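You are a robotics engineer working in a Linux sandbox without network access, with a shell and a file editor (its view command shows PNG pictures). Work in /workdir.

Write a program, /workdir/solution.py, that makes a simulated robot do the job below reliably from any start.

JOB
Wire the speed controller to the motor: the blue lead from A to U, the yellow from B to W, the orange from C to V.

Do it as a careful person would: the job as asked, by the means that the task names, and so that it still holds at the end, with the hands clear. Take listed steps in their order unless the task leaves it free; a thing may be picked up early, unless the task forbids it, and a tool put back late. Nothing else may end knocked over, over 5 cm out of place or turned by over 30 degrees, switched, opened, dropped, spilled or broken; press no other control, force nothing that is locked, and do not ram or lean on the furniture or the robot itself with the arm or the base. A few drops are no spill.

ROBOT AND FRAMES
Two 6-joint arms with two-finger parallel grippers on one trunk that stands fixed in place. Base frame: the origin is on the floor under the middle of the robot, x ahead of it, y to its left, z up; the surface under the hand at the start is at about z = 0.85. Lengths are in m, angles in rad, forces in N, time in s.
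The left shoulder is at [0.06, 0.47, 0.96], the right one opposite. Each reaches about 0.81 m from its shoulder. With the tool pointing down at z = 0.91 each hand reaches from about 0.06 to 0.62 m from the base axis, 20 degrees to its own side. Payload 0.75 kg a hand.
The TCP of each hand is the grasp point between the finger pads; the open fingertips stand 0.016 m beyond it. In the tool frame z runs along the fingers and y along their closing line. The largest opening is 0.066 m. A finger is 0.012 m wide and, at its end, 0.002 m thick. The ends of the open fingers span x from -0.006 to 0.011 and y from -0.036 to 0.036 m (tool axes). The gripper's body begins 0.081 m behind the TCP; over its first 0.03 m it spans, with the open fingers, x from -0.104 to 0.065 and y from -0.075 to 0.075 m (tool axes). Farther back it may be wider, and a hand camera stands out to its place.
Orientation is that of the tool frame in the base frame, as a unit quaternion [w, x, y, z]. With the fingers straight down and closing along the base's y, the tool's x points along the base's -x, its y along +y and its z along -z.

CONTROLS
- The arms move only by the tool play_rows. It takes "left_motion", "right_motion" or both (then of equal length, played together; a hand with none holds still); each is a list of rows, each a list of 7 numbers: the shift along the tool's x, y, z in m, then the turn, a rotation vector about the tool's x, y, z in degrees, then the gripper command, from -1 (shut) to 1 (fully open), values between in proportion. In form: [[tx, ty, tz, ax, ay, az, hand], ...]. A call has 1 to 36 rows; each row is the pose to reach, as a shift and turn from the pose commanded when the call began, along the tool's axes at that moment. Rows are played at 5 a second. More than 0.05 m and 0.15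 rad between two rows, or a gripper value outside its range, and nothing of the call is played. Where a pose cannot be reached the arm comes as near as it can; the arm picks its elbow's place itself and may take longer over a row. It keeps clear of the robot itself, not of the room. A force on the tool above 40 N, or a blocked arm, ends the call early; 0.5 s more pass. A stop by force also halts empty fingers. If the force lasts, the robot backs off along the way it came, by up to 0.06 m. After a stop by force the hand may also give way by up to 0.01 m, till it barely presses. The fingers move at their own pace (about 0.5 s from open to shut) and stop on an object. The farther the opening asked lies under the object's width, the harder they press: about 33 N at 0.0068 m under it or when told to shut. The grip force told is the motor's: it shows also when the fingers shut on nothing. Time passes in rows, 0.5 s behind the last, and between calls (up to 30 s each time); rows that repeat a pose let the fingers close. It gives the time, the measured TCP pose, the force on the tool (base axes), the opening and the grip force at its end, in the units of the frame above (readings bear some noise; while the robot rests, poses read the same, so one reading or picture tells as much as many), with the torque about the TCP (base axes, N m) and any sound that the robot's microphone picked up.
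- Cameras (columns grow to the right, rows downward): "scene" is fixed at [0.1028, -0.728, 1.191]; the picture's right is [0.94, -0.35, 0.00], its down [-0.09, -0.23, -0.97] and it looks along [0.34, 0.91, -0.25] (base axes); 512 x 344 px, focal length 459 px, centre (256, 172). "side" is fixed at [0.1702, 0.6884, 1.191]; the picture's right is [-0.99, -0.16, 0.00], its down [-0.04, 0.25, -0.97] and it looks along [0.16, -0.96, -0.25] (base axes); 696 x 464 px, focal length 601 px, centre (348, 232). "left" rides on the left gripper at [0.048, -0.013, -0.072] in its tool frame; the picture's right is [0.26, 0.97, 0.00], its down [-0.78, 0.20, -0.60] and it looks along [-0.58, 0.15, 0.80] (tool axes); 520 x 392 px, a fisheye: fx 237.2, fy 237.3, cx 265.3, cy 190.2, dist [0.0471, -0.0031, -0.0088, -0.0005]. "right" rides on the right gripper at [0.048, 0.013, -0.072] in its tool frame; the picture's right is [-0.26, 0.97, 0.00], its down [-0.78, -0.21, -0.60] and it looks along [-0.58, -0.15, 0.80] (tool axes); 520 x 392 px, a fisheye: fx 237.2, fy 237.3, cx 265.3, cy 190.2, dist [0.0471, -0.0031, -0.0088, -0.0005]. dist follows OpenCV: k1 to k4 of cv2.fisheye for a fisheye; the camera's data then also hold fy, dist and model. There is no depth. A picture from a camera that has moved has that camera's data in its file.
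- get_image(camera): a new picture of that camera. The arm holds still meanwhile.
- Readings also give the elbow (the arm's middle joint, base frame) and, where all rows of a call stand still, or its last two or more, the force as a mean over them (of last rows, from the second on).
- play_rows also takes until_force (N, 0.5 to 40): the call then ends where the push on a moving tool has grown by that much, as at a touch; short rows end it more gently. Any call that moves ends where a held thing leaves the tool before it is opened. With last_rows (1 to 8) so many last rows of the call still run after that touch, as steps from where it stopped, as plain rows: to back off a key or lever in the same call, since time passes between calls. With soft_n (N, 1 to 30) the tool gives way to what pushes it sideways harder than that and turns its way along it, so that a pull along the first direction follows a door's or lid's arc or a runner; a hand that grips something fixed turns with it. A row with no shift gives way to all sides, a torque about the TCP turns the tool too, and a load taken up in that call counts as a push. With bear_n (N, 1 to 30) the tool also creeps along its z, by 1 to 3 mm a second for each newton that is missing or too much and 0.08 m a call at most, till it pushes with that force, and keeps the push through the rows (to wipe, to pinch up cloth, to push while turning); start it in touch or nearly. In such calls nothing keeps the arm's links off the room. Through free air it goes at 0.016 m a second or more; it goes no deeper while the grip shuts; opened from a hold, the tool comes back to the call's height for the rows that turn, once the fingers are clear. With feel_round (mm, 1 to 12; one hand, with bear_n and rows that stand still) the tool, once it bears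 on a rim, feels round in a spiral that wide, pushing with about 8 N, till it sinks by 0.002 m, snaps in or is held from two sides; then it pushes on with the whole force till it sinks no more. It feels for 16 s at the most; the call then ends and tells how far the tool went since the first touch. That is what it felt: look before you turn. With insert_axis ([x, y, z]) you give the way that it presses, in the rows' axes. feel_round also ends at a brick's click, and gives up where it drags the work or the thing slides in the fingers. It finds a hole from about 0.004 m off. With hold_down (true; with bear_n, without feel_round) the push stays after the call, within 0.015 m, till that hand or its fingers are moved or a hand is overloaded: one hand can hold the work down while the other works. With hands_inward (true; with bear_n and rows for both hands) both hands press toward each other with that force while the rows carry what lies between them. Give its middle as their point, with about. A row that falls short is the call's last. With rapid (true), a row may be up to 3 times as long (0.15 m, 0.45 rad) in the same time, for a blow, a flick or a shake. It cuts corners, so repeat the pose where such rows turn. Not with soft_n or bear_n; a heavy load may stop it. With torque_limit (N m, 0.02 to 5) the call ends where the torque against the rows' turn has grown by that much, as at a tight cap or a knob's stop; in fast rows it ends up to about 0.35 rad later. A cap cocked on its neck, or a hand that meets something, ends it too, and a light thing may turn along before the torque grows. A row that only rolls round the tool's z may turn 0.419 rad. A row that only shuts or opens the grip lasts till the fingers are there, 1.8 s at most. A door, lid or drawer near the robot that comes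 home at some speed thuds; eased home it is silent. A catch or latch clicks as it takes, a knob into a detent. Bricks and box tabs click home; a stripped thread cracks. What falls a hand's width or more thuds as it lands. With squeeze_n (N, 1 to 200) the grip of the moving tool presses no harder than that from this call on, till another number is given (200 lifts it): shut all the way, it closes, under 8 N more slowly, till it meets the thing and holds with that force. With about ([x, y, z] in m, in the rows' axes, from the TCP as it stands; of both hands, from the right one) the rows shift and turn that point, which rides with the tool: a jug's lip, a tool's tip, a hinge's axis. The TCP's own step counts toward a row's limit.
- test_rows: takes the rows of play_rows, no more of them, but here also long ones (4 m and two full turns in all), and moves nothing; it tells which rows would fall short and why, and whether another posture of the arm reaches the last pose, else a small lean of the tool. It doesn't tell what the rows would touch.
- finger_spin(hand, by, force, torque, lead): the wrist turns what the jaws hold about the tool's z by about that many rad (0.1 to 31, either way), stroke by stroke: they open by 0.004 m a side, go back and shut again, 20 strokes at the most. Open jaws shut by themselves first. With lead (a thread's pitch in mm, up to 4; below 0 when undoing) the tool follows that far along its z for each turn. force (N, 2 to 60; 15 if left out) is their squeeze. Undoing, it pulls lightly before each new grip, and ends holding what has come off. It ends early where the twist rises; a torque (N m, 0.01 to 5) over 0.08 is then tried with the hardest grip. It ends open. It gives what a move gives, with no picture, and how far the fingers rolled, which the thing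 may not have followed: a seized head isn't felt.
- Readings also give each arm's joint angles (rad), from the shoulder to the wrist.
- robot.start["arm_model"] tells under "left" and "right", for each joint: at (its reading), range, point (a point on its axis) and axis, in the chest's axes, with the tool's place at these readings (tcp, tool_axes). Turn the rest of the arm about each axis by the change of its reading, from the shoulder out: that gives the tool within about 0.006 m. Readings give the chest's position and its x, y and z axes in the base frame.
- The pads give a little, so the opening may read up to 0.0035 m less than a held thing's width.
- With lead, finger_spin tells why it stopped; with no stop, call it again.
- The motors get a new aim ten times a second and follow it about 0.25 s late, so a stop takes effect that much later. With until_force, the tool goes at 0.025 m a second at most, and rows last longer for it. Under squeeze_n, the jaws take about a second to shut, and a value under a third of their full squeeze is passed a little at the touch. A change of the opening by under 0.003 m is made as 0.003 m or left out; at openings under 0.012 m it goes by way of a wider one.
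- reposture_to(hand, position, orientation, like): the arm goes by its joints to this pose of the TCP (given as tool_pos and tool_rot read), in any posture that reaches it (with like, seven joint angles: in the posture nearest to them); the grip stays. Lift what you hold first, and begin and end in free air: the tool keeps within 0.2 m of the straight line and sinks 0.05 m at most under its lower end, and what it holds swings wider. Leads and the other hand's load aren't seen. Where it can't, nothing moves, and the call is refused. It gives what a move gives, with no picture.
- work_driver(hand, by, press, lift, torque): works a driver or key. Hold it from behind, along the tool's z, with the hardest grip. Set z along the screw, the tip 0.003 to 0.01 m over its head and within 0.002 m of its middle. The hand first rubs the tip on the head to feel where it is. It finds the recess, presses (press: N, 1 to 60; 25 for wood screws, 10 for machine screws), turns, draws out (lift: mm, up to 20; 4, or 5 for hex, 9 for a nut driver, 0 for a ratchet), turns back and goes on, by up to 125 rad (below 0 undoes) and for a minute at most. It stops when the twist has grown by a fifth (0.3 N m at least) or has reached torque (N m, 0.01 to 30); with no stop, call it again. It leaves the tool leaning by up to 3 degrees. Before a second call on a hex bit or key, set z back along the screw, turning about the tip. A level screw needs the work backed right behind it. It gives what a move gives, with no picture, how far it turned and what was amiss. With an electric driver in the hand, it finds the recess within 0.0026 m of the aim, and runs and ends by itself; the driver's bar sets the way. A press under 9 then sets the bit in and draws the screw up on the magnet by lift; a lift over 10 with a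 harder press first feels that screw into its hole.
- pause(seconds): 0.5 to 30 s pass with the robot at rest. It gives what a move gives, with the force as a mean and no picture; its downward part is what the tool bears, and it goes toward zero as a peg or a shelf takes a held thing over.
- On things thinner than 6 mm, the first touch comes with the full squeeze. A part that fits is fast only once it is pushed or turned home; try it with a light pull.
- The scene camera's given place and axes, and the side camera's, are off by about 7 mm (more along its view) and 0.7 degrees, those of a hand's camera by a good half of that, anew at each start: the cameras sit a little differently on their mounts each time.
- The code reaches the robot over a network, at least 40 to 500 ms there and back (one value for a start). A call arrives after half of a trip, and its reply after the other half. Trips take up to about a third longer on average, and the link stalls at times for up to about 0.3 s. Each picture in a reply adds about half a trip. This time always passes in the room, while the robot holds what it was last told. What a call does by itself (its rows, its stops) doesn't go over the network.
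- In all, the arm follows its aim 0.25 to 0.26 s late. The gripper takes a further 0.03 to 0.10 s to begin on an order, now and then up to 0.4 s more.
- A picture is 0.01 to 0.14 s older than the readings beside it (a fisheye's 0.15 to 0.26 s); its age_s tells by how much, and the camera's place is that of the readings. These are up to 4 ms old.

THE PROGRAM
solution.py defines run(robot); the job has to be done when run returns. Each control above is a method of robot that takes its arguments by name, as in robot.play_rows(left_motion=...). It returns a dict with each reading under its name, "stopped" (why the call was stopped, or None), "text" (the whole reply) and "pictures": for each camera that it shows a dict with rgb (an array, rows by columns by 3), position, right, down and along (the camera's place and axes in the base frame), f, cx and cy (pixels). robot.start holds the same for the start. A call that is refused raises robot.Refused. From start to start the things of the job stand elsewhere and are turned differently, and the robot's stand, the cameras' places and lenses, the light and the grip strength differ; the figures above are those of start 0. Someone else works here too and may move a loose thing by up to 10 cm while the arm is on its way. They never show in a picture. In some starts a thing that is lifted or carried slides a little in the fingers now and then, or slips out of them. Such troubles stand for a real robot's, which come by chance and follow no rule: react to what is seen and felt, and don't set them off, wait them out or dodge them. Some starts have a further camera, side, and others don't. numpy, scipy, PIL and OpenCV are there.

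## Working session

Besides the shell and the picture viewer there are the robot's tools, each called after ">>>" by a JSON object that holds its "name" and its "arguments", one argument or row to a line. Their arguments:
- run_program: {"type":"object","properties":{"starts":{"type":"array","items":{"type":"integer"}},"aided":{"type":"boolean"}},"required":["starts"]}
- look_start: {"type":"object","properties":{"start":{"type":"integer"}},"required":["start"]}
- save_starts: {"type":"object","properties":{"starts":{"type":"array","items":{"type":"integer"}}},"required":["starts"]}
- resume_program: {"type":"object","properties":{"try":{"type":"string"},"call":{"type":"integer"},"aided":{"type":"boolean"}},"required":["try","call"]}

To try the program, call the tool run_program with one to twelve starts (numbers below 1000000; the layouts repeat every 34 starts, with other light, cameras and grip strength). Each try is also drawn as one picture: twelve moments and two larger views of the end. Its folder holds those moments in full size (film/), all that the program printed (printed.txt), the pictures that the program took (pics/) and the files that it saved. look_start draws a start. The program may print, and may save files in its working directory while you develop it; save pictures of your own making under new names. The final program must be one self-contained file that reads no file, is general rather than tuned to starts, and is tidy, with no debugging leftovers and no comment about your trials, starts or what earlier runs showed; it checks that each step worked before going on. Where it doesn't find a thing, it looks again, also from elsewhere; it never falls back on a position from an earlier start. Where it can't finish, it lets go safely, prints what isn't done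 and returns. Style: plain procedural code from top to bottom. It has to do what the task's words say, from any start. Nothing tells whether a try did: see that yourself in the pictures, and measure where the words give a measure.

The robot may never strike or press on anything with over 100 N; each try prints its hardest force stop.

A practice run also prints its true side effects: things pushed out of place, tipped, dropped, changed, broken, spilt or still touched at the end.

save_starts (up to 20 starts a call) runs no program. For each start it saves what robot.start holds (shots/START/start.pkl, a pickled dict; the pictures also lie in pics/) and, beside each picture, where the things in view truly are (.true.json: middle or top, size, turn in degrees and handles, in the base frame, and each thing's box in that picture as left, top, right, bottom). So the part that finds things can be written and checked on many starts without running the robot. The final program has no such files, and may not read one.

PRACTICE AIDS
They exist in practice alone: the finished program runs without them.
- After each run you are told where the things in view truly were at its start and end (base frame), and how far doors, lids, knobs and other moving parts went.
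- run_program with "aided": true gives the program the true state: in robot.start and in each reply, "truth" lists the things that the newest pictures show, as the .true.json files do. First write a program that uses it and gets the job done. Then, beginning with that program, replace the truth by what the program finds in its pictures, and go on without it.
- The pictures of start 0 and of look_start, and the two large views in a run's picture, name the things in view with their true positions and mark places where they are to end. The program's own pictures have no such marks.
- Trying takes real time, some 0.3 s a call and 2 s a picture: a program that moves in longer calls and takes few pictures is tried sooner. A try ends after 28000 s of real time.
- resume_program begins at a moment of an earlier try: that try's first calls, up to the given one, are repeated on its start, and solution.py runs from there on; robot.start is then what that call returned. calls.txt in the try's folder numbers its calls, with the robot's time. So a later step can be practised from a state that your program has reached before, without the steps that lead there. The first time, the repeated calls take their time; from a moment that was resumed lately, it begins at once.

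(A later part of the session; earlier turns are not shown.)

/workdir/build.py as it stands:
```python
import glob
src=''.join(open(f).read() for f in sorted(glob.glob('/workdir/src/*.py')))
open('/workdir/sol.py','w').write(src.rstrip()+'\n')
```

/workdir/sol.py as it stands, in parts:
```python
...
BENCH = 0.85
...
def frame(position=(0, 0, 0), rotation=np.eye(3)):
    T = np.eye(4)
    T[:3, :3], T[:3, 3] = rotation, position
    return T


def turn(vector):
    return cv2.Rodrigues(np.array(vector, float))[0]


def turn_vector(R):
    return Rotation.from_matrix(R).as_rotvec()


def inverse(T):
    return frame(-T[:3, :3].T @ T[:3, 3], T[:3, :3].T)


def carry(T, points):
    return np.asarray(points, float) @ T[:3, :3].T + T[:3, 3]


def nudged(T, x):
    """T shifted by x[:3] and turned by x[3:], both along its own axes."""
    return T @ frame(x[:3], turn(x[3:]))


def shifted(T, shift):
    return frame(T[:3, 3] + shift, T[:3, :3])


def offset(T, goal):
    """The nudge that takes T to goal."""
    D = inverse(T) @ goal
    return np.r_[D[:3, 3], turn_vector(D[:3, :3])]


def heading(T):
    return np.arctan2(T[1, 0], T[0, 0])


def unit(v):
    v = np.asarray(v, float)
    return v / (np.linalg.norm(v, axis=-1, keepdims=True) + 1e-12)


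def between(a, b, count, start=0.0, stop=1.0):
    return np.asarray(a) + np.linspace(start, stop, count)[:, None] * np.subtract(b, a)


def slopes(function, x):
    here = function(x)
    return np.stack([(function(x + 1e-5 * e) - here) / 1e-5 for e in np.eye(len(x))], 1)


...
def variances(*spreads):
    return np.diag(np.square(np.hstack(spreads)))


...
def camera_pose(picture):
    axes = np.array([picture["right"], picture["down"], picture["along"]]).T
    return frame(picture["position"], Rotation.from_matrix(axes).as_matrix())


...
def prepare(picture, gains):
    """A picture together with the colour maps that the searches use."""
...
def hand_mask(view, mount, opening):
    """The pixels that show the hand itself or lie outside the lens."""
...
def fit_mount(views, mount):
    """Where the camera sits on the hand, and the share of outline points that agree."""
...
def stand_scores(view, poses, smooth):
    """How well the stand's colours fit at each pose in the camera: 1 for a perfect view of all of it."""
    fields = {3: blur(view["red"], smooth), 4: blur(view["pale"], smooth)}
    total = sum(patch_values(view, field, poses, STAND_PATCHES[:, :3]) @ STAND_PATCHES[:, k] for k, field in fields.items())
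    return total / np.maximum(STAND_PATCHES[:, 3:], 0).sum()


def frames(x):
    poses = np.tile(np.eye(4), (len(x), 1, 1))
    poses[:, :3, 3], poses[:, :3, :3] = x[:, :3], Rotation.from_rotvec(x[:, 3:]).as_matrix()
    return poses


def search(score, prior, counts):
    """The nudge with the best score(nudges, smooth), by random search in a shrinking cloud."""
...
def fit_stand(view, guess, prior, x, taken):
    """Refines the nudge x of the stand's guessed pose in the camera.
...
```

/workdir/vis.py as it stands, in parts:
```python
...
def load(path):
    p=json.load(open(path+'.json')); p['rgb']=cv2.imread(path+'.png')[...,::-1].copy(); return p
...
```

View /workdir/v/a.png

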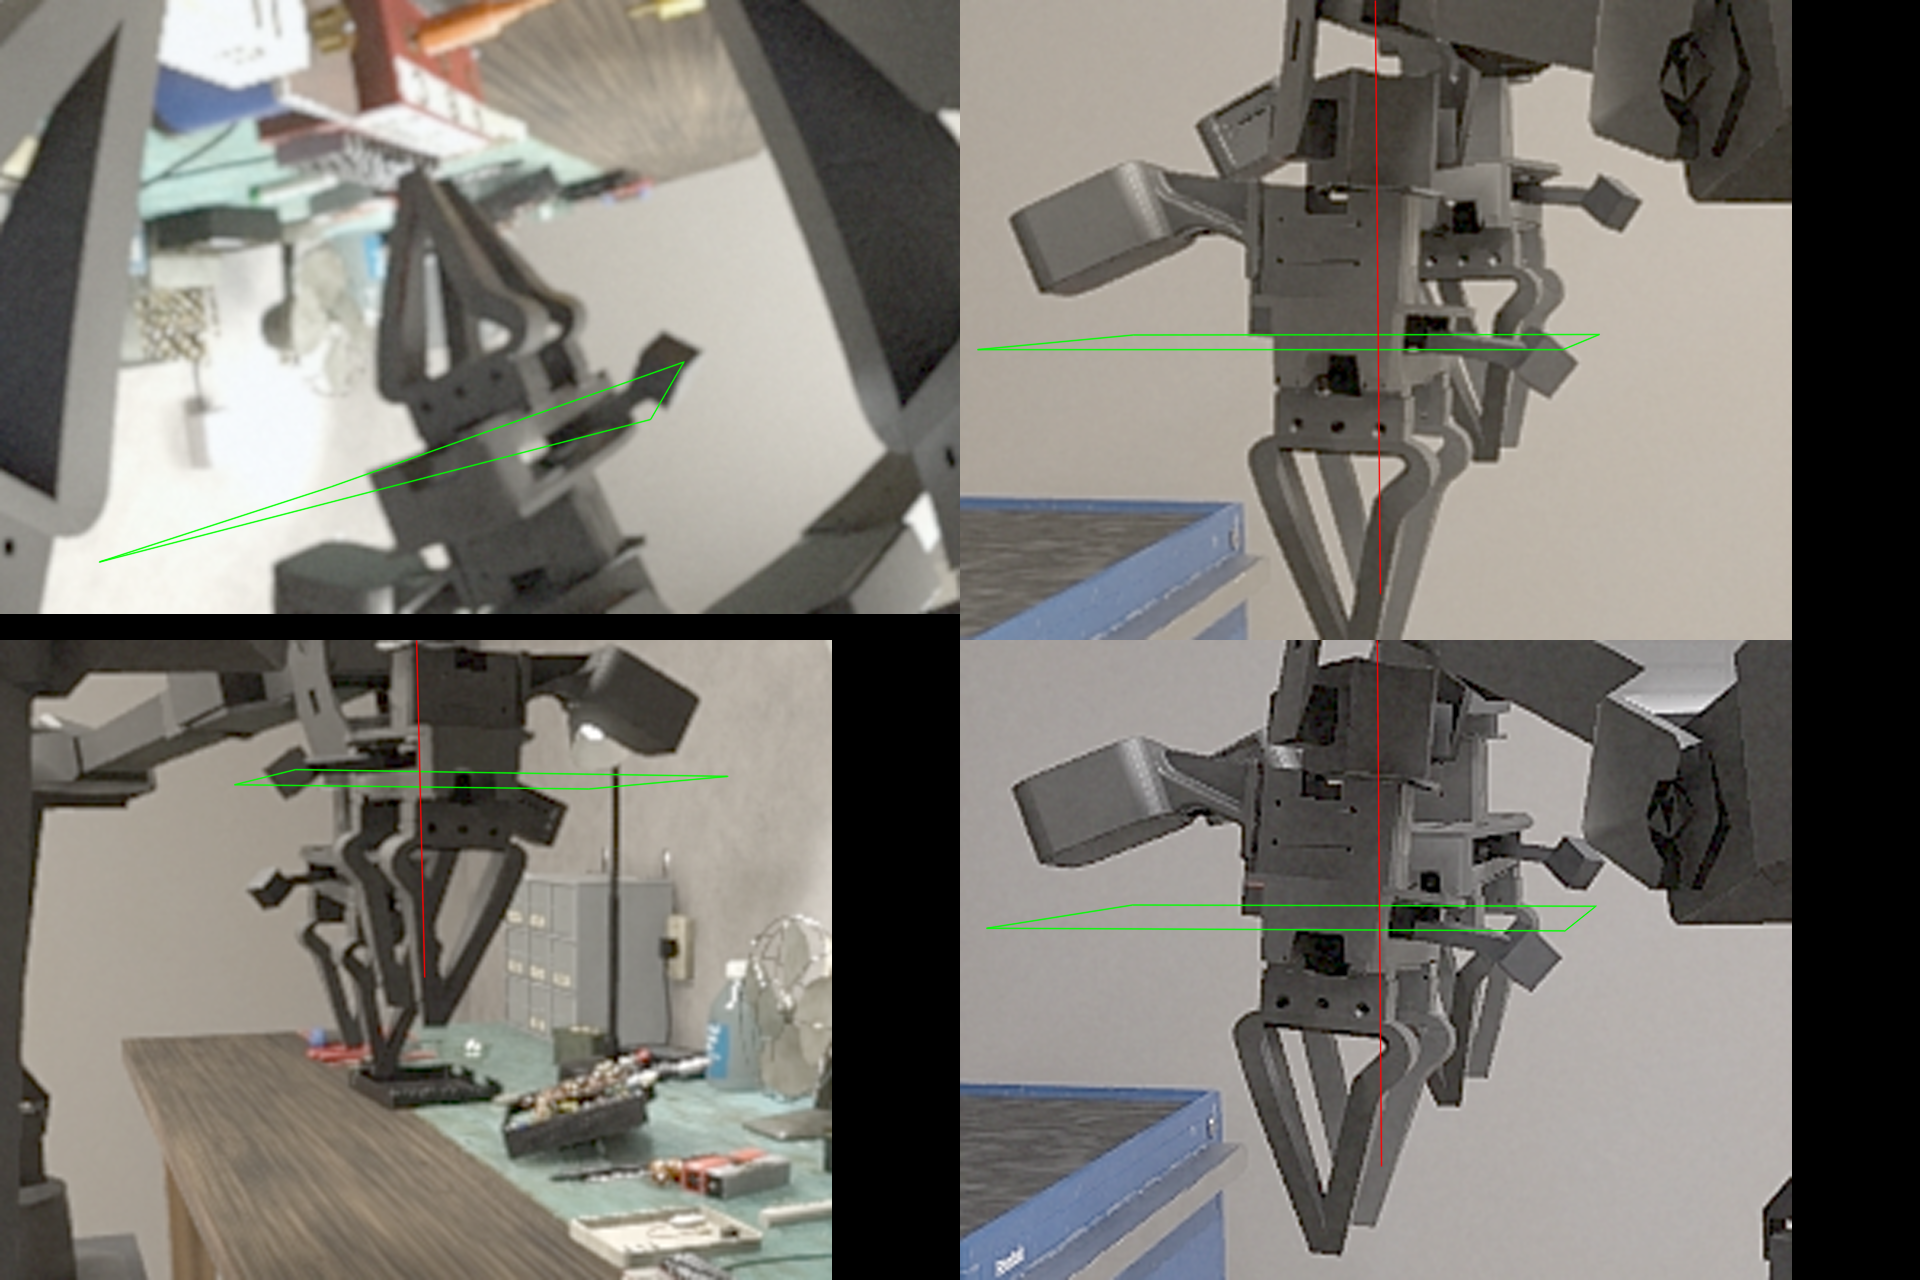

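```bash
cd /workdir/src && cat > e_arms.py <<'E'
# ------------------------------------------------------------------ arms
# The readings come from the motors, so a Kalman filter tracks what they leave out: for each arm the offsets of the
# joints and of the tool and the joints' slack, and with them the stand's place and heading.

JOINTS = [0, 1, 3, 4, 5, 6]
STIFFNESS = np.array([200.0, 330, 200, 60, 100, 10])
LAG_RISING = np.array([-0.004, 0.003, 0.002, -0.004, -0.006, -0.005])
LAG_FALLING = np.array([0.004, 0.028, 0.018, 0.004, 0.006, 0.005])
SLACK = np.array([0.002, 0.003, 0.003, 0.01, 0.012, 0.01])
ARM_ERRORS = variances([0.01, 0.015, 0.02, 0.04, 0.04, 0.04], [0.003] * 3, [0.025] * 3, SLACK)
FULL_OPENING = 0.066


def read_pose(reading, hand):
    w, x, y, z = reading[hand + "_tool_rot"]
    return frame(reading[hand + "_tool_pos"], Rotation.from_quat([x, y, z, w]).as_matrix())


def new_arm(start, hand, first_state):
    model, pose = start["arm_model"][hand], read_pose(start, hand)
    arm = {"hand": hand, "side": 1 if hand == "left" else -1, "states": first_state + np.arange(18),
           "chest": frame(start["chest position"], Rotation.from_matrix(np.transpose(start["chest axes"])).as_matrix()),
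           "rest": frame(model["tcp"], Rotation.from_matrix(np.transpose(model["tool_axes"])).as_matrix()),
           "at": np.array(model["at"])[JOINTS], "range": np.array(model["range"])[JOINTS],
           "points": np.array(model["point"])[JOINTS], "axes": unit(np.array(model["axis"])[JOINTS]),
           "mount": inverse(pose) @ camera_pose(start["pictures"][hand]), "gains": np.ones(3),
           "lags": np.array([LAG_RISING, LAG_FALLING]), "opening": start[hand + "_grip_width"], "asked": FULL_OPENING}
    arm["q"] = inverse_kinematics(arm, pose, np.array(start[hand + "_joint angles"])[JOINTS])
    arm["aim"] = arm["q"] - arm["lags"].mean(0)
    arm["command"] = kinematics(arm, arm["aim"])[0]
    return arm


def kinematics(arm, q):
    """The tool's pose, its Jacobian and the joints' places."""
    T, points, axes = arm["chest"], np.empty((6, 3)), np.empty((6, 3))
    for j, (point, axis) in enumerate(zip(arm["points"], arm["axes"])):
        points[j], axes[j] = carry(T, point), T[:3, :3] @ axis
        R = turn(axis * (q[j] - arm["at"][j]))
        T = T @ frame(point - R @ point, R)
    T = T @ arm["rest"]
    return T, np.vstack([np.cross(axes, T[:3, 3] - points).T, axes.T]), points


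def inverse_kinematics(arm, goal, q):
    for _ in range(25):
        T, J, _ = kinematics(arm, q)
        error = np.r_[goal[:3, 3] - T[:3, 3], turn_vector(goal[:3, :3] @ T[:3, :3].T)]
        if np.abs(error).max() < 1e-6:
            return q
        step = J.T @ np.linalg.solve(J @ J.T + 1e-6 * np.eye(6), error)
        q = q + step * min(1, 0.5 / np.abs(step).max())
    return None


def tool_pose(cell, arm, q=None, state=None):
    """Where the tool truly is at the joint readings q."""
    errors = (cell["state"] if state is None else state)[arm["states"]]
    return nudged(kinematics(arm, (arm["q"] if q is None else q) + errors[:6] + errors[12:])[0], errors[6:12])


def stand_pose(cell, state=None):
    x, y, angle = (cell["state"] if state is None else state)[:3]
    return frame((x, y, BENCH), turn(angle * Z))


def joints_for(cell, arm, goal, seed=None, margin=1.0):
    """Joint readings that put the tool truly at goal, well inside the arm's reach, or None."""
    errors = cell["state"][arm["states"]]
    goal = goal @ inverse(nudged(np.eye(4), errors[6:12]))
    if seed is None:
        x, y = goal[:2, 3] - carry(arm["chest"], arm["points"][0])[:2]
        seed = np.array([-np.arctan2(y, x), 0.4, 1.2, 0, 1.5, -np.arctan2(y, x) + heading(goal @ frame(rotation=turn(np.pi * Y)))])
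    q = inverse_kinematics(arm, goal, seed)
    if q is None:
        return None
    q = (q - errors[:6] - errors[12:] + np.pi) % (2 * np.pi) - np.pi
    inside = (q > arm["range"][:, 0] + 0.15 * margin).all() and (q < arm["range"][:, 1] - 0.15 * margin).all()
    return q if inside and q[2] > 0.15 + 0.3 * margin and q[4] > 0.15 + 0.2 * margin and abs(q[3]) < 1.9 else None


def hand_axes(yaw, tilt, roll):
    """Fingers down and closing across the heading yaw; tilt swings them forward and roll to the left."""
    return turn(yaw * Z) @ turn(roll * X) @ turn((np.pi - tilt) * Y)


def loosen(cell, arm, amount):
    """After a move or a load, less is known of the joints' slack."""
    slack, kept = arm["states"][12:], np.exp(-amount / 0.4)
    cell["state"][slack] *= kept
    cell["covariance"][slack] *= kept
    cell["covariance"][:, slack] *= kept
    cell["covariance"][slack, slack] += (1 - kept ** 2) * SLACK ** 2


def take_reading(cell, reading):
    for arm in cell["arms"]:
        q = inverse_kinematics(arm, read_pose(reading, arm["hand"]), np.array(reading[arm["hand"] + "_joint angles"])[JOINTS])
        if q is not None:
            loosen(cell, arm, np.abs(q - arm["q"]).max())
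            arm["q"] = q
        arm["opening"], arm["force"] = reading[arm["hand"] + "_grip_width"], np.array(reading[arm["hand"] + "_force"])


def play(cell, arm, aims, **options):
    """Commands these joint aims, one a row; tells why the call was stopped, if it was."""
    grip = float(np.clip(2 * arm["asked"] / FULL_OPENING - 1, -1, 1))
    for first in range(0, len(aims), 36):
        poses = [kinematics(arm, aim)[0] for aim in aims[first:first + 36]]
        steps = [offset(arm["command"], pose) for pose in poses]
        rows = [[*map(float, step[:3]), *map(float, np.degrees(step[3:])), grip] for step in steps]
        reading = cell["robot"].play_rows(**{arm["hand"] + "_motion": rows}, **options)
        take_reading(cell, reading)
        arm["aim"], arm["command"] = aims[first + len(poses) - 1], poses[-1]
        if reading["stopped"] or "out of reach" in reading["text"]:
            arm["aim"], arm["command"] = arm["q"], read_pose(reading, arm["hand"])
            return reading["stopped"] or "out of reach"
    return None


def aims_along(arm, path):
    """Joint aims that take the readings along this path, leading each joint by its friction and sag."""
    aims, last, aim = [], arm["q"], arm["aim"]
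    for q in path:
        moving = np.abs(q - last) > 0.0004
        goal = np.where(moving, q - np.where(q > last, *arm["lags"]), aim)
        change = np.abs(offset(kinematics(arm, aim)[0], kinematics(arm, goal)[0]))
        count = int(max(np.linalg.norm(change[:3]) / 0.045, np.linalg.norm(change[3:]) / 0.135)) + 1
        aims += list(between(aim, goal, count + 1)[1:])
        last, aim = np.where(moving, q, last), goal
    return aims


def path_to(cell, arm, start, goal, pace):
    """Joint readings from start to goal, with the tool on a straight line, easing in and out."""
    a, b = tool_pose(cell, arm, start), tool_pose(cell, arm, goal)
    length = max(np.linalg.norm(b[:3, 3] - a[:3, 3]) / pace, np.abs(goal - start).max() / (4 * pace))
    path = []
    for share in np.sin(np.linspace(0, np.pi / 2, int(1.3 * length) + 2)[1:-1]) ** 1.5:
        q = start + share * (goal - start)
        straight = frame(a[:3, 3] + share * (b[:3, 3] - a[:3, 3]), tool_pose(cell, arm, q)[:3, :3])
        better = joints_for(cell, arm, straight, q, margin=0)
        path.append(q if better is None else better)
    return path + [goal]


def move(cell, arm, *goals, pace=0.03, free=True):
    """Takes the tool through these poses; tells whether it went all the way. Free moves teach the joints' lags."""
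    path, before = [arm["q"]], arm["q"]
    for goal in goals:
        q = joints_for(cell, arm, goal, margin=0)
        if q is None:
            return False
        path += path_to(cell, arm, path[-1], q, pace)
    aims = aims_along(arm, path[1:])
    if play(cell, arm, aims + aims[-1:]):
        return False
    last_leg = path[-1] - path[max(0, len(path) - 3)]
    for j in np.flatnonzero((np.abs(last_leg) > 0.001) & free):
        way = int(last_leg[j] < 0)
        surprise = np.clip(arm["q"][j] - arm["aim"][j] - arm["lags"][way, j], -0.012, 0.012)
        arm["lags"][way, j] += 0.8 * surprise
        arm["lags"][1 - way, j] += 0.2 * surprise * (abs(arm["q"][j] - before[j]) > 0.003)
    return True


def set_opening(cell, arm, opening):
    arm["asked"] = opening
    play(cell, arm, [arm["aim"]] * 3)


def reposture(cell, arm, goal):
    """A free move by the joints, after which the commanded pose is known again."""
    aim = joints_for(cell, arm, goal) - arm["lags"].mean(0)
    command = kinematics(arm, aim)[0]
    x, y, z, w = map(float, Rotation.from_matrix(command[:3, :3]).as_quat())
    like = [float(angle) for angle in np.insert(aim, 2, 0)]
    take_reading(cell, cell["robot"].reposture_to(hand=arm["hand"], position=command[:3, 3].tolist(), orientation=[w, x, y, z], like=like))
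    arm["aim"], arm["command"] = aim, command


E
cat > f_looking.py <<'E'
# ------------------------------------------------------------------ looking

def take_picture(cell, arm):
    view = prepare(cell["robot"].get_image(camera=arm["hand"])["pictures"][arm["hand"]], arm["gains"])
    view["opening"], view["eye"] = arm["opening"], tool_pose(cell, arm) @ arm["mount"]
    return view


def calibrate_camera(cell, arm):
    """Shows the fingers against the wall, to learn the camera's seat on the hand and its colour cast."""
    for across, tilt in ((0.2, 1.15), (0.3, 1.05), (0.15, 1.25)):
        reposture(cell, arm, frame((0.38, arm["side"] * across, BENCH + 0.28), hand_axes(0, tilt, 0)))
        views = []
        for opening in (0.014, FULL_OPENING):
            set_opening(cell, arm, opening)
            views.append(take_picture(cell, arm))
        mount, agreement = fit_mount(views, arm["mount"])
        if agreement > 0.75:
            wall = np.median(views[-1]["colour"][230:320, 225:295].reshape(-1, 3), 0)
            arm["mount"], arm["gains"] = mount, np.clip(wall[1] / wall * WALL_TINT, 0.75, 1.35)
            return True
    return False


WALL_TINT = np.array([1.04, 1, 0.92])


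def seen_stand(cell, arm, state):
    return inverse(tool_pose(cell, arm, state=state) @ arm["mount"]) @ stand_pose(cell, state)


def register(cell, arm, view):
    """Fits the stand in this view and, if it is there, updates the filter; tells whether it was."""
    state, covariance = cell["state"], cell["covariance"]
    guess = seen_stand(cell, arm, state)
    H = slopes(lambda s: offset(guess, seen_stand(cell, arm, s)), state)
    prior = H @ covariance @ H.T + variances([1e-4] * 6)
    start = np.zeros(6)
    if np.sqrt(np.trace(prior[:3, :3])) > 0.008:
        start, _ = search(lambda x, smooth: stand_scores(view, guess @ frames(x), smooth), prior, (4000, 2000, 1500, 1000, 800))
    x, posterior, agreeing, possible = fit_stand(view, guess, 2 * prior, start, cell["plugged"])
    view["share"], view["possible"] = agreeing / max(possible, 1), possible
    if agreeing < max(20, 0.55 * possible):
        return False
    gain = covariance @ H.T @ np.linalg.inv(prior)
    for _ in range(3):
        state = state + gain @ (x - offset(guess, seen_stand(cell, arm, state)))
    kept = prior @ np.linalg.inv(prior + posterior) @ posterior
    cell["state"], cell["covariance"] = state, covariance - gain @ (prior - kept) @ gain.T
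    view["eye"] = tool_pose(cell, arm) @ arm["mount"]
    return True


def look(cell, arm):
    """A picture from this hand, with the camera's true pose as far as the stand in it tells."""
    view = take_picture(cell, arm)
    view["hidden"] = hand_mask(view, arm["mount"], arm["opening"])
    view["registered"] = register(cell, arm, view)
    return view


def unsettle_stand(cell, shift, angle):
    cell["covariance"][:3, :3] += variances(shift, shift, angle)


def search_stand(cell, arm, view):
    """Looks for the stand all over the bench in this view."""
    grid = np.stack(np.meshgrid(np.arange(0.25, 0.68, 0.008), np.arange(-0.3, 0.36, 0.008), np.arange(-0.6, 0.61, 0.1)), -1).reshape(-1, 3)
    poses = frames(np.insert(grid, [2, 2, 2], [BENCH, 0, 0], 1))
    scores = np.hstack([stand_scores(view, inverse(view["eye"]) @ part, 3) for part in np.array_split(poses, 12)])
    kept = cell["state"].copy(), cell["covariance"].copy()
    cell["state"][:3] = grid[scores.argmax()]
    cell["covariance"][:3], cell["covariance"][:, :3] = 0, 0
    unsettle_stand(cell, 0.02, 0.08)
    if scores.max() > 0.2 and register(cell, arm, view):
        return True
    cell["state"], cell["covariance"] = kept
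    return False


def new_cell(robot):
    arms = [new_arm(robot.start, "left", 3), new_arm(robot.start, "right", 21)]
    covariance = np.zeros((39, 39))
    covariance[3:21, 3:21], covariance[21:, 21:] = ARM_ERRORS, ARM_ERRORS
    return {"robot": robot, "arms": arms, "state": np.zeros(39), "covariance": covariance, "plugged": {}}


E
cd /workdir && python3 build.py && cat > t3.py <<'E'
import pickle,time
from sol import *
np.set_printoptions(linewidth=200,precision=2,suppress=True)
class R: pass
r=R(); r.start=pickle.load(open('shots/0/start.pkl','rb')); cell=new_cell(r); L,Rr=cell['arms']
print(L['q'],Rr['q'],L['range'])
t=time.time()
for a in cell['arms']:
  for yaw in [-150,-120,-90,-45,0,45,90,120,150,180]:
    print(a['hand'],yaw,joints_for(cell,a,frame([0.33,a['side']*0.05,0.87],hand_axes(np.radians(yaw),0.2,0))))
print((time.time()-t)/20)
g=frame([0.45,0.03,0.89],hand_axes(0,0.27,-0.35)); q=joints_for(cell,L,g); T,J,_=kinematics(L,q); C=J@np.diag(1/STIFFNESS)@J.T; print(C[:3,:3]*1000); print(np.linalg.inv(C)[:,:3]/1000)
E
python3 t3.py
```

```text
[1.06 0.35 1.01 0.   1.79 1.06] [ 1.05  0.22  1.06 -0.    1.87  1.04] [[-3.05  3.05]
 [-1.82  1.22]
 [ 0.03  3.11]
 [-3.05  3.05]
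 [-1.83  2.2 ]
 [-3.05  3.05]]
left -150 [ 0.92  0.62  1.31  0.21  1.25 -1.77]
left -120 [ 0.93  0.55  1.43  0.21  1.09 -1.26]
left -90 [ 0.95  0.5   1.52  0.14  0.97 -0.69]
left -45 [ 1.02  0.48  1.55 -0.06  0.92  0.26]
left 0 [ 1.07  0.54  1.45 -0.2   1.07  1.16]
left 45 [ 1.08  0.64  1.27 -0.2   1.29  1.92]
left 90 [ 1.04  0.73  1.11 -0.1   1.48  2.63]
left 120 None
left 150 [ 0.97  0.73  1.1   0.08  1.49 -2.72]
left 180 [ 0.94  0.68  1.19  0.16  1.39 -2.25]
right -150 [ 0.97  0.73  1.1   0.09  1.49 -2.72]
right -120 None
right -90 [ 1.04  0.73  1.11 -0.1   1.48  2.63]
right -45 [ 1.08  0.64  1.27 -0.2   1.29  1.92]
right 0 [ 1.07  0.54  1.45 -0.2   1.07  1.16]
right 45 [ 1.02  0.48  1.55 -0.06  0.92  0.26]
right 90 [ 0.95  0.5   1.52  0.14  0.97 -0.69]
right 120 [ 0.93  0.55  1.43  0.21  1.09 -1.26]
right 150 [ 0.92  0.62  1.31  0.21  1.25 -1.77]
right 180 [ 0.94  0.68  1.19  0.16  1.39 -2.25]
0.0017881512641906739
[[ 1.49  0.66  0.53]
 [ 0.66  1.31 -0.59]
 [ 0.53 -0.59  1.79]]
[[ 5.97 -5.58  0.64]
 [-5.58  7.13 -0.7 ]
 [ 0.64 -0.7   1.53]
 [ 1.14 -1.53  0.42]
 [ 1.29 -1.13  0.37]
 [-0.16 -0.06 -0.01]]
```

```bash
cd /workdir && python3 - <<'E'
import re
p='src/e_arms.py'; s=open(p).read()
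s=s.replace("""        seed = np.array([-np.arctan2(y, x), 0.4, 1.2, 0, 1.5, -np.arctan2(y, x) + heading(goal @ frame(rotation=turn(np.pi * Y)))])
""","""        swing, yaw = np.arctan2(y, x), heading(goal) + np.pi
        seed = np.array([-arm["side"] * swing, 0.4, 1.2, 0, 1.5, arm["side"] * (yaw - swing)])
""")
open(p,'w').write(s)
E
cat > rec.py <<'E'
"""dev harness: records calls, looks and notes"""
import pickle,time,traceback,sys,numpy as np
import sol
np.set_printoptions(linewidth=220,precision=1,suppress=True)
D=dict(calls=[],looks=[],notes=[],npic=0)
class Rec:
    def __init__(s,robot): s.r=robot; s.start=robot.start; s.Refused=robot.Refused; D['start']={k:v for k,v in robot.start.items()}
    def __getattr__(s,n):
        f=getattr(s.r,n)
        def g(**k):
            r=f(**k); keep={a:b for a,b in r.items() if a!='pictures'}
            if n=='get_image': D['npic']+=1; D['truth']=r.get('truth')
            elif 'time' in r: D['time']=r['time']
            D['calls'].append((n,k,keep))
            if r.get('stopped') or 'out of reach' in r.get('text',''): print('   !!',n,r.get('stopped'),[l for l in r['text'].split('\n') if 'reach' in l or 'short' in l][:2])
            return r
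        return g
def say(*a): print(f"[{len(D['calls'])} p{D['npic']-1} {D.get('time',0):.0f}s]",*a)
def wrap(name,after):
    f=getattr(sol,name)
    def g(*a,**k):
        r=f(*a,**k); after(r,*a,**k); return r
    setattr(sol,name,g)
def on_look(v,cell,arm,*a,**k):
    D['looks'].append(dict(pic=D['npic']-1,call=len(D['calls']),hand=arm['hand'],eye=v['eye'].copy(),stand=sol.stand_pose(cell),reg=v['registered'],share=v.get('share'),possible=v.get('possible'),
        mount=arm['mount'].copy(),gains=arm['gains'].copy(),opening=arm['opening'],q=arm['q'].copy(),state=cell['state'].copy(),truth=D.get('truth'),plugged=dict(cell['plugged']),fits=[]))
    v['index']=len(D['looks'])-1
def on_fit(r,views,colour,*a,**k):
    for v in views:
        if 'index' in v: D['looks'][v['index']]['fits'].append((colour,r[0],r[2]))
def on_play(r,cell,arm,aims,**k):
    D['notes'].append(dict(call=len(D['calls']),hand=arm['hand'],q=arm['q'].copy(),aim=arm['aim'].copy(),lags=arm['lags'].copy(),tool=sol.tool_pose(cell,arm),stopped=r))
wrap('look',on_look); wrap('fit_plug',on_fit); wrap('play',on_play)
def truth(name,near=None):
    t=[t for t in D.get('truth') or [] if t['name']==name]
    if not t: return None
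    t=min(t,key=lambda t:0 if near is None else np.linalg.norm(np.array(t['centre'])-near))
    return t
def main(robot,f):
    t=time.time(); c=time.process_time()
    try: f(Rec(robot))
    except Exception: traceback.print_exc(file=sys.stdout)
    say('real',round(time.time()-t),'cpu',round(time.process_time()-c))
    pickle.dump(D,open('log.pkl','wb'))
    print('.'*1500)
E
cat > solution.py <<'E'
import sys
sys.path.insert(0,'/workdir')
import rec, sol
from rec import say,truth
from sol import *
def test(robot):
    cell=new_cell(robot); L,R=cell['arms']
    for a in (L,R): say(a['hand'],calibrate_camera(cell,a),a['gains']*100)
    for a in (L,R):
        s=a['side']
        move(cell,a,frame([0.36,s*0.06,1.08],hand_axes(0,0.15,-s*0.25)))
        v=sol.look(cell,a) if a is R else take_picture(cell,a)
        if a is L:
            v['hidden']=hand_mask(v,a['mount'],a['opening']); say('search',search_stand(cell,a,v))
        say(cell['state'][:3]*1000,v['share'],v['possible'],truth('motor test stand'))
        S=stand_pose(cell)
        for p,o in [((-0.05,s*0.05,0.11),(0,0.45,-s*0.3)),((-0.04,s*0.086,0.06),(0,0.27,-s*0.3)),((-0.1,s*0.1,0.09),(-s*0.4,0.2,0))]:
            g=stand_pose(cell)@frame(p,hand_axes(*o)); ok=move(cell,a,g); t0=tool_pose(cell,a); v=sol.look(cell,a)
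            say(ok,'miss',offset(g,t0)*1000,'surprise',offset(t0,tool_pose(cell,a))*1000,v['registered'],round(v['share'],2),v['possible'],cell['state'][:3]*1000)
        g=stand_pose(cell)@frame((-0.04,s*0.086,0.06),hand_axes(0,0.27,-s*0.3)); rng=np.random.default_rng(1)
        for k in range(7):
            for i in range(3):
                move(cell,a,g); t0=tool_pose(cell,a); e=(t0[:3,3]-g[:3,3])*1000
                say(k,i,'miss',e,'dq',(a['q']-joints_for(cell,a,g))*1000,'lags',a['lags'].ravel()*1000)
                if np.abs(e).max()<0.6: break
            if k%2==0: v=sol.look(cell,a); say('    surprise',offset(t0,tool_pose(cell,a))*1000,round(v['share'],2),v['possible'])
            g=shifted(g,rng.normal(size=3)*0.003)
        move(cell,a,frame([0.3,s*0.3,1.08],hand_axes(0,0.15,0)))
    say(cell['state']*1000)
def run(robot): rec.main(robot,test)
E
python3 build.py
```

```text
(no output)
```

>>> {"name": "run_program", "arguments": {
  "starts": [7],
  "aided": true
}}

```text
start 7: the program ran to its end; ended at 90 s after 70 calls; force stops 0; side effects: none; picture: runs/008_start7/film.png
truly, at the start (base frame, m): yellow lead middle [0.254, 0.234, 0.853]; yellow plug middle [0.346, 0.226, 0.856], turned -127.0 degrees; yellow plug middle [0.289, 0.149, 0.856], turned -127.0 degrees; orange lead middle [0.241, 0.013, 0.853]; orange plug middle [0.319, 0.061, 0.856], turned -90.0 degrees; orange plug middle [0.319, -0.035, 0.856], turned -90.0 degrees; blue lead middle [0.266, -0.116, 0.853]; blue plug middle [0.347, -0.071, 0.856], turned -92.0 degrees; blue plug middle [0.343, -0.167, 0.856], turned -92.0 degrees; motor test stand middle [0.437, 0.035, 0.883], turned -90.0 degrees; cover screw middle [0.499, 0.388, 0.854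], turned 3.0 degrees; receiver switch middle [0.513, -0.046, 0.873], slid to 0.0 (shut 0.0, open 0.01); cover screw middle [0.511, 0.388, 0.854], turned 3.0 degrees; servo test board middle [0.545, -0.09, 0.872], turned -84.0 degrees; spares tray middle [0.54, 0.415, 0.857], turned -87.0 degrees; servo arm middle [0.577, -0.132, 0.899], turned to -0.0 degrees (shut -50.0, open 50.0)
truly, at the end (base frame, m): yellow lead middle [0.254, 0.234, 0.853]; yellow plug middle [0.346, 0.226, 0.856], turned -127.0 degrees; yellow plug middle [0.289, 0.149, 0.856], turned -127.0 degrees; orange lead middle [0.241, 0.013, 0.853]; orange plug middle [0.319, 0.061, 0.856], turned -90.0 degrees; orange plug middle [0.319, -0.035, 0.856], turned -90.0 degrees; blue lead middle [0.266, -0.116, 0.853]; blue plug middle [0.347, -0.071, 0.856], turned -92.0 degrees; blue plug middle [0.343, -0.167, 0.856], turned -92.0 degrees; cover screw middle [0.499, 0.388, 0.854], turned 3.0 degrees; cover screw middle [0.511, 0.388, 0.854], turned 3.0 degrees; motor test stand middle [0.437, 0.035, 0.883], turned -90.0 degrees; spares tray middle [0.54, 0.415, 0.857], turned -87.0 degrees; new charge port middle [0.587, 0.387, 0.86], turned -87.0 degrees; servo arm middle [0.577, -0.132, 0.899], turned to -0.0 degrees (shut -50.0, open 50.0); new battery plug middle [0.576, 0.448, 0.856], turned -90.0 degrees
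truly, parts that move: receiver switch slides from 0 (shut) to 10 (open) mm: 0 at the start, 0 to 0 on the way, 0 at the end; servo arm turns from -50 (shut) to 50 (open) degrees: -0 at the start, -0 to -0 on the way, -0 at the end; tester button slides from 0 (shut) to 3 (open) mm: -0 at the start, -0 to -0 on the way, -0 at the end
  9.5  4.6] lags [-3.   3.7  6.  -1.8 -3.9  2.4  3.4 32.3 21.9  1.  -0.9  3.1]
[65 p18 82s] 5 2 miss [ 0.8 -0.7  1.5] dq [-3.6 -2.7 -1.2  6.5  3.  -5. ] lags [-3.8  3.7  5.1  3.5 -3.3  1.4  0.5 32.3 21.6  2.4  1.6 -0.9]
[66 p18 83s] 6 0 miss [0.5 0.5 1.8] dq [ -2.1  -2.1  -2.3   6.6   0.  -11.7] lags [-3.8  2.   4.6  3.5 -3.2  1.4  0.5 31.9 19.8  7.8  1.6 -0.9]
[67 p18 84s] 6 1 miss [ 0.3  0.2 -0.6] dq [  3.    1.3   1.  -13.7  -2.9   6.2] lags [-1.3  3.1  5.4  1.1 -3.2  6.3  1.1 32.2 20.  -1.8  1.6  0.3]
[68 p18 85s] 6 2 miss [3.6 0.9 4. ] dq [ -4.4   0.5 -13.4  -0.7   6.9  -8.7] lags [-2.2  3.1  3.   0.7  2.3  4.6 -2.4 32.6 10.4 -1.9  3.  -6.6]
[69 p19 85s]     surprise [ 0.2 -0.4  0.3  0.6  2.2  0.5] 1.03 118
[70 p19 90s] [400.9  44.2   0.9   1.8  -8.6   9.1 -42.5  33.7 -55.5   1.2   1.8  -5.    7.1  12.2  22.6  -0.   -0.    0.2   0.1  -0.1  -0.1   2.4 -12.2  -7.   11.9   8.6  38.4   1.2   0.9   2.5  18.9  32.4  15.7  -0.    0.1   0.1
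   0.9   0.5  -0.2]
[70 p19 90s] real 68 cpu 6
............................................................................................................................................................................................................................................................................................................................................................................................................................................................................................................................................................................................................................................................................................................................................................................................................................................................................................................................................................................................................................................................................................................................................................................................................................................................................................................................................................................................................................................................................................................................................................
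```

```bash
cd /workdir && cut -c1-230 runs/008_start7/printed.txt
```

```text
[5 p1 6s] left True [ 89.6 100.  107.2]
[10 p3 12s] right True [103.8 100.   94.6]
[12 p4 16s] search True
[12 p4 16s] [403.7  40.5  70. ] 1.0466666666666666 150 {'name': 'motor test stand', 'centre': [0.437, 0.035, 0.883], 'size': [0.31, 0.066, 0.067], 'yaw': -90.0, 'tilt': 0, 'foot_top_z': [0.85, 0.917]}
[14 p5 21s] True miss [ 1.5 -1.9  0.2  8.4  1.6 -0.5] surprise [ 1.2  2.1  0.  -2.4  7.5 25.9] True 1.04 119 [406.2  41.   52.6]
[16 p6 23s] True miss [-0.1 -1.8 -0.3  2.7 -0.5  2.9] surprise [ 2.3  2.8 -1.3 16.1 14.  38.5] True 1.06 130 [403.8  40.9   8.9]
[18 p7 26s] True miss [ 0.9  1.   1.6 -2.8 -4.4 -4.1] surprise [ 2.   4.  -3.3  3.3  8.2 -6.6] True 0.98 100 [402.1  45.1   8.5]
[19 p7 29s] 0 0 miss [-0.   0.1  2.8] dq [-0.4 -7.5  1.8  1.  -0.6 -5.2] lags [-3.4  3.   0.5  3.1 -4.6 -6.9  1.9 26.8 16.6  2.9  5.5  5. ]
[20 p7 30s] 0 1 miss [-0.6  0.3  0.6] dq [ 0.1 -0.7 -2.5  2.1  8.4 -1.6] lags [-3.4  2.4  0.   3.1 -4.6 -8.2  1.9 26.7 14.5  2.9  5.5  4.6]
[21 p8 30s]     surprise [ 0.2  0.6  1.2  1.7 -1.   8.6] 1.07 126
[22 p8 32s] 1 0 miss [-0.3 -0.7 -1.5] dq [ 2.5  4.7 -1.9 -3.8  0.3  8.9] lags [-2.9  2.4 -1.5  0.  -4.6 -1.1  3.9 30.4 14.5  2.9  5.5  6.4]
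[23 p8 33s] 1 1 miss [ 0.3  0.7 -0.6] dq [-1.4  0.9  0.3  0.1  0.8 -8. ] lags [-3.2  2.6 -1.2  0.1 -4.6 -2.7  2.7 31.2 14.5  2.9  5.5 -0.1]
[24 p8 34s] 1 2 miss [-0.6 -0.  -0.1] dq [ 1.4 -0.7  1.1 -1.4  0.1  0. ] lags [-2.1  2.6 -1.2  0.1 -4.6 -2.8  2.7 31.2 14.5  2.9  5.5 -0.1]
[25 p8 35s] 2 0 miss [ 0.9 -0.1  0.7] dq [-1.4  1.  -4.   0.4  3.  -3.9] lags [-3.2  2.8 -4.4  0.1 -4.6 -5.9  2.7 32.  13.7  2.9  7.9 -0.1]
[26 p8 36s] 2 1 miss [-0.6  0.3  0. ] dq [ 0.1 -2.5  3.8  1.2 -2.9 -2.9] lags [-3.2  2.3 -1.3  0.1 -5.2 -8.3  2.7 30.  14.5  2.9  5.6 -0.1]
[27 p9 36s]     surprise [ 0.1  0.1  0.2 -1.   0.4 -2.3] 1.07 127
[28 p9 38s] 3 0 miss [-0.5 -0.6 -0.4] dq [ 0.3  0.7  0.7  4.6 -2.3 -0.6] lags [-3.2  2.4 -0.7  0.1 -7.  -8.3  2.7 30.6 14.6  2.9  5.6 -0.1]
[29 p9 39s] 4 0 miss [-0.8 -0.1  0.1] dq [ 2.2  1.3 -4.1 -2.2  9.9  6. ] lags [-3.2  2.4 -1.5 -0.3  0.9 -7.1  4.5 31.7 11.4  1.2  7.5  4.7]
[30 p9 40s] 4 1 miss [ 0.8 -1.   1.3] dq [ 0.7  0.5 -4.6 -2.   1.1  6.5] lags [-3.2  2.4 -5.2 -1.9  1.1 -7.1  5.  32.1 11.4  1.2  8.4  9.9]
[31 p9 41s] 4 2 miss [ 1.2  0.2 -0.2] dq [-1.5  0.5  1.4 -3.4 -6.  -6.9] lags [-3.2  2.4 -4.1 -4.6 -0.1 -8.5  5.  32.1 11.7  1.2  3.6  4.4]
[32 p10 41s]     surprise [ 0.3  0.1 -0.2  0.1  1.2 -0.1] 1.08 126
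[33 p10 43s] 5 0 miss [ 0.5 -1.2  1. ] dq [ 1.3  0.7 -4.2 -1.1  0.7  6.3] lags [-2.2  2.4 -7.4 -4.8 -0.1 -3.5  5.3 32.1 11.7  0.4  3.6  5.6]
[34 p10 44s] 5 1 miss [-0.2  2.6 -0.5] dq [-3.2 -3.7  6.4 -1.2  0.4  1.9] lags [-2.8  2.4 -2.2 -5.8 -0.1 -3.1  2.8 32.1 13.   0.4  3.6  7.1]
[35 p10 45s] 5 2 miss [-0.6 -0.8  0.2] dq [ 0.8  0.8 -2.3  5.8  2.8 -7.3] lags [-2.2  3.1 -2.7 -1.1 -0.1 -4.5  2.9 32.2 11.1  1.6  3.6  1.3]
[36 p10 46s] 6 0 miss [ 0.1  0.9 -1.9] dq [-2.   4.3 -1.2  1.8  4.4  0.8] lags [-2.6  6.6 -2.7 -1.1 -0.1 -3.9  1.3 33.1 11.1  3.1  7.1  1.3]
[37 p10 47s] 6 1 miss [ 0.8 -0.1  0.8] dq [ 0.4 -0.  -2.7 -6.2  1.9  6.9] lags [-2.2  6.6 -4.8 -2.4 -0.1 -3.9  1.3 33.1 11.1 -1.9  8.6  1.3]
[38 p10 48s] 6 2 miss [0.1 0.  0.8] dq [ 1.1 -2.1  0.9 -4.7 -1.1  6.5] lags [-2.2  6.6 -4.1 -6.1 -0.3 -3.9  1.3 33.1 11.3 -1.9  7.8  6.5]
[39 p11 48s]     surprise [-0.1  0.1 -0.1  0.3 -0.6  0.5] 1.06 127
[42 p12 56s] [401.1  44.4   5.4] 1.0392156862745099 153 {'name': 'motor test stand', 'centre': [0.437, 0.035, 0.883], 'size': [0.31, 0.066, 0.067], 'yaw': -90.0, 'tilt': 0, 'foot_top_z': [0.85, 0.917]}
[44 p13 59s] True miss [ 1.2  0.2  1.6  3.9  3.1 -0.7] surprise [-1.5  1.6  0.2  0.8 16.4 -5.5] True 0.92 138 [402.4  45.2  10.6]
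[46 p14 61s] True miss [ 2.1 -0.1  1.8  1.9 -3.7 -0.4] surprise [ 3.1  0.2 -0.3  4.   6.9  4.1] True 0.9 109 [402.  44.   7.]
[48 p15 63s] True miss [ -4.    2.3  -3.9  -5.4 -12.9 -17. ] surprise [ -0.3   0.8   0.1  -0.8 -13.2   7.7] True 0.95 62 [401.1  44.5   2. ]
[49 p15 66s] 0 0 miss [ 0.3 -1.3 -1.2] dq [-3.1  1.8 -0.7  5.6  5.2  7.8] lags [-1.8  5.6  0.3 -5.5  2.3  3.7  5.  28.7 12.1  6.   9.7  8.3]
[50 p15 67s] 0 1 miss [-0.1 -0.6 -1.1] dq [-0.  -1.3  7.1 -3.3 -8.4 -9.3] lags [-1.8  5.3  0.3 -6.2  0.7  1.9  4.9 27.7 12.1  3.4  2.9  1. ]
[51 p15 68s] 0 2 miss [-1.3  0.5 -0.6] dq [ 0.1 -1.4  4.8  9.  -6.2 -6.8] lags [-1.8  4.2  0.3  1.  -4.3 -3.5  4.9 27.7 15.9  5.2  2.9  1. ]
[52 p16 68s]     surprise [ 2.3 -0.8 -0.   4.7  8.4  3.9] 0.96 113
[53 p16 70s] 1 0 miss [-0.6  0.   0. ] dq [ 0.9 -0.7  0.8  0.1  0.5  0.1] lags [-1.8  3.7  0.5  1.  -3.8 -3.4  4.9 27.6 16.6  5.5  3.1  1. ]
[54 p16 71s] 2 0 miss [1.2 0.  1.8] dq [-0.4  1.2 -9.1 -4.5 11.   4.5] lags [-2.   3.7 -1.3  0.2  5.1  0.2  4.9 27.6  9.3  2.   5.3  1.9]
[55 p16 72s] 2 1 miss [-0.7 -0.7 -2.1] dq [ 0.5  0.1  7.3 -1.7 -6.9  3.5] lags [-2.   3.7  4.5 -1.1  3.8  0.2  4.9 27.6 10.8  2.  -0.1  4.7]
[56 p16 73s] 2 2 miss [-0.2 -0.8 -1.6] dq [-0.8 -0.3  6.1  0.4 -5.8 -3.4] lags [-2.   3.7  4.5 -0.7 -0.8 -0.5  4.9 27.6 15.7  2.  -0.1  2. ]
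[57 p17 73s]     surprise [-0.1 -0.3  0.1  0.8  0.1 -0.9] 1.04 113
[58 p17 75s] 3 0 miss [-0.6  0.2 -1.9] dq [ 1.5  2.4  2.9 -1.8 -4.2  1.2] lags [-0.8  3.7  5.1 -1.  -4.   0.5  5.2 27.6 18.   0.6 -0.9  2.2]
[59 p17 76s] 3 1 miss [ 0.7 -0.3 -1.4] dq [-2.3  2.3  1.1  2.8 -3.3  0.6] lags [-1.3  3.7  5.1  1.3 -6.6  0.5  3.4 29.5 18.9  1.2 -0.9  2.7]
[60 p17 77s] 3 2 miss [ 1.  -0.4 -0.3] dq [-1.9 -0.1  1.9 -1.4 -4.3 -0.5] lags [ -2.8   3.7   5.1   1.  -10.    0.5   3.4  29.5  20.4   0.1  -0.9   2.7]
[61 p17 78s] 4 0 miss [ 0.2 -0.3 -0.2] dq [ 0.  -0.4  1.6 -2.9 -1.5 -0.1] lags [ -2.8   3.7   5.4  -1.3 -11.1   0.5   3.4  29.5  21.7   0.1  -1.2   2.6]
[62 p18 78s]     surprise [ 0.   0.   0.2 -0.7  0.9  1.1] 1.05 117
[63 p18 80s] 5 0 miss [ 0.2 -0.1 -1.5] dq [-1.4  2.7  0.7  3.5 -2.1 -2.2] lags [ -3.9   3.7   6.   -1.3 -11.5  -1.3   3.4  31.6  21.9   3.   -2.8   2.2]
[64 p18 81s] 5 1 miss [0.1 0.1 1.1] dq [ 1.1  0.9 -6.3 -2.6  9.5  4.6] lags [-3.   3.7  6.  -1.8 -3.9  2.4  3.4 32.3 21.9  1.  -0.9  3.1]
[65 p18 82s] 5 2 miss [ 0.8 -0.7  1.5] dq [-3.6 -2.7 -1.2  6.5  3.  -5. ] lags [-3.8  3.7  5.1  3.5 -3.3  1.4  0.5 32.3 21.6  2.4  1.6 -0.9]
[66 p18 83s] 6 0 miss [0.5 0.5 1.8] dq [ -2.1  -2.1  -2.3   6.6   0.  -11.7] lags [-3.8  2.   4.6  3.5 -3.2  1.4  0.5 31.9 19.8  7.8  1.6 -0.9]
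[67 p18 84s] 6 1 miss [ 0.3  0.2 -0.6] dq [  3.    1.3   1.  -13.7  -2.9   6.2] lags [-1.3  3.1  5.4  1.1 -3.2  6.3  1.1 32.2 20.  -1.8  1.6  0.3]
[68 p18 85s] 6 2 miss [3.6 0.9 4. ] dq [ -4.4   0.5 -13.4  -0.7   6.9  -8.7] lags [-2.2  3.1  3.   0.7  2.3  4.6 -2.4 32.6 10.4 -1.9  3.  -6.6]
[69 p19 85s]     surprise [ 0.2 -0.4  0.3  0.6  2.2  0.5] 1.03 118
[70 p19 90s] [400.9  44.2   0.9   1.8  -8.6   9.1 -42.5  33.7 -55.5   1.2   1.8  -5.    7.1  12.2  22.6  -0.   -0.    0.2   0.1  -0.1  -0.1   2.4 -12.2  -7.   11.9   8.6  38.4   1.2   0.9   2.5  18.9  32.4  15.7  -0.    0.1   0.1
   0.9   0.5  -0.2]
[70 p19 90s] real 68 cpu 6
......................................................................................................................................................................................................................................
```

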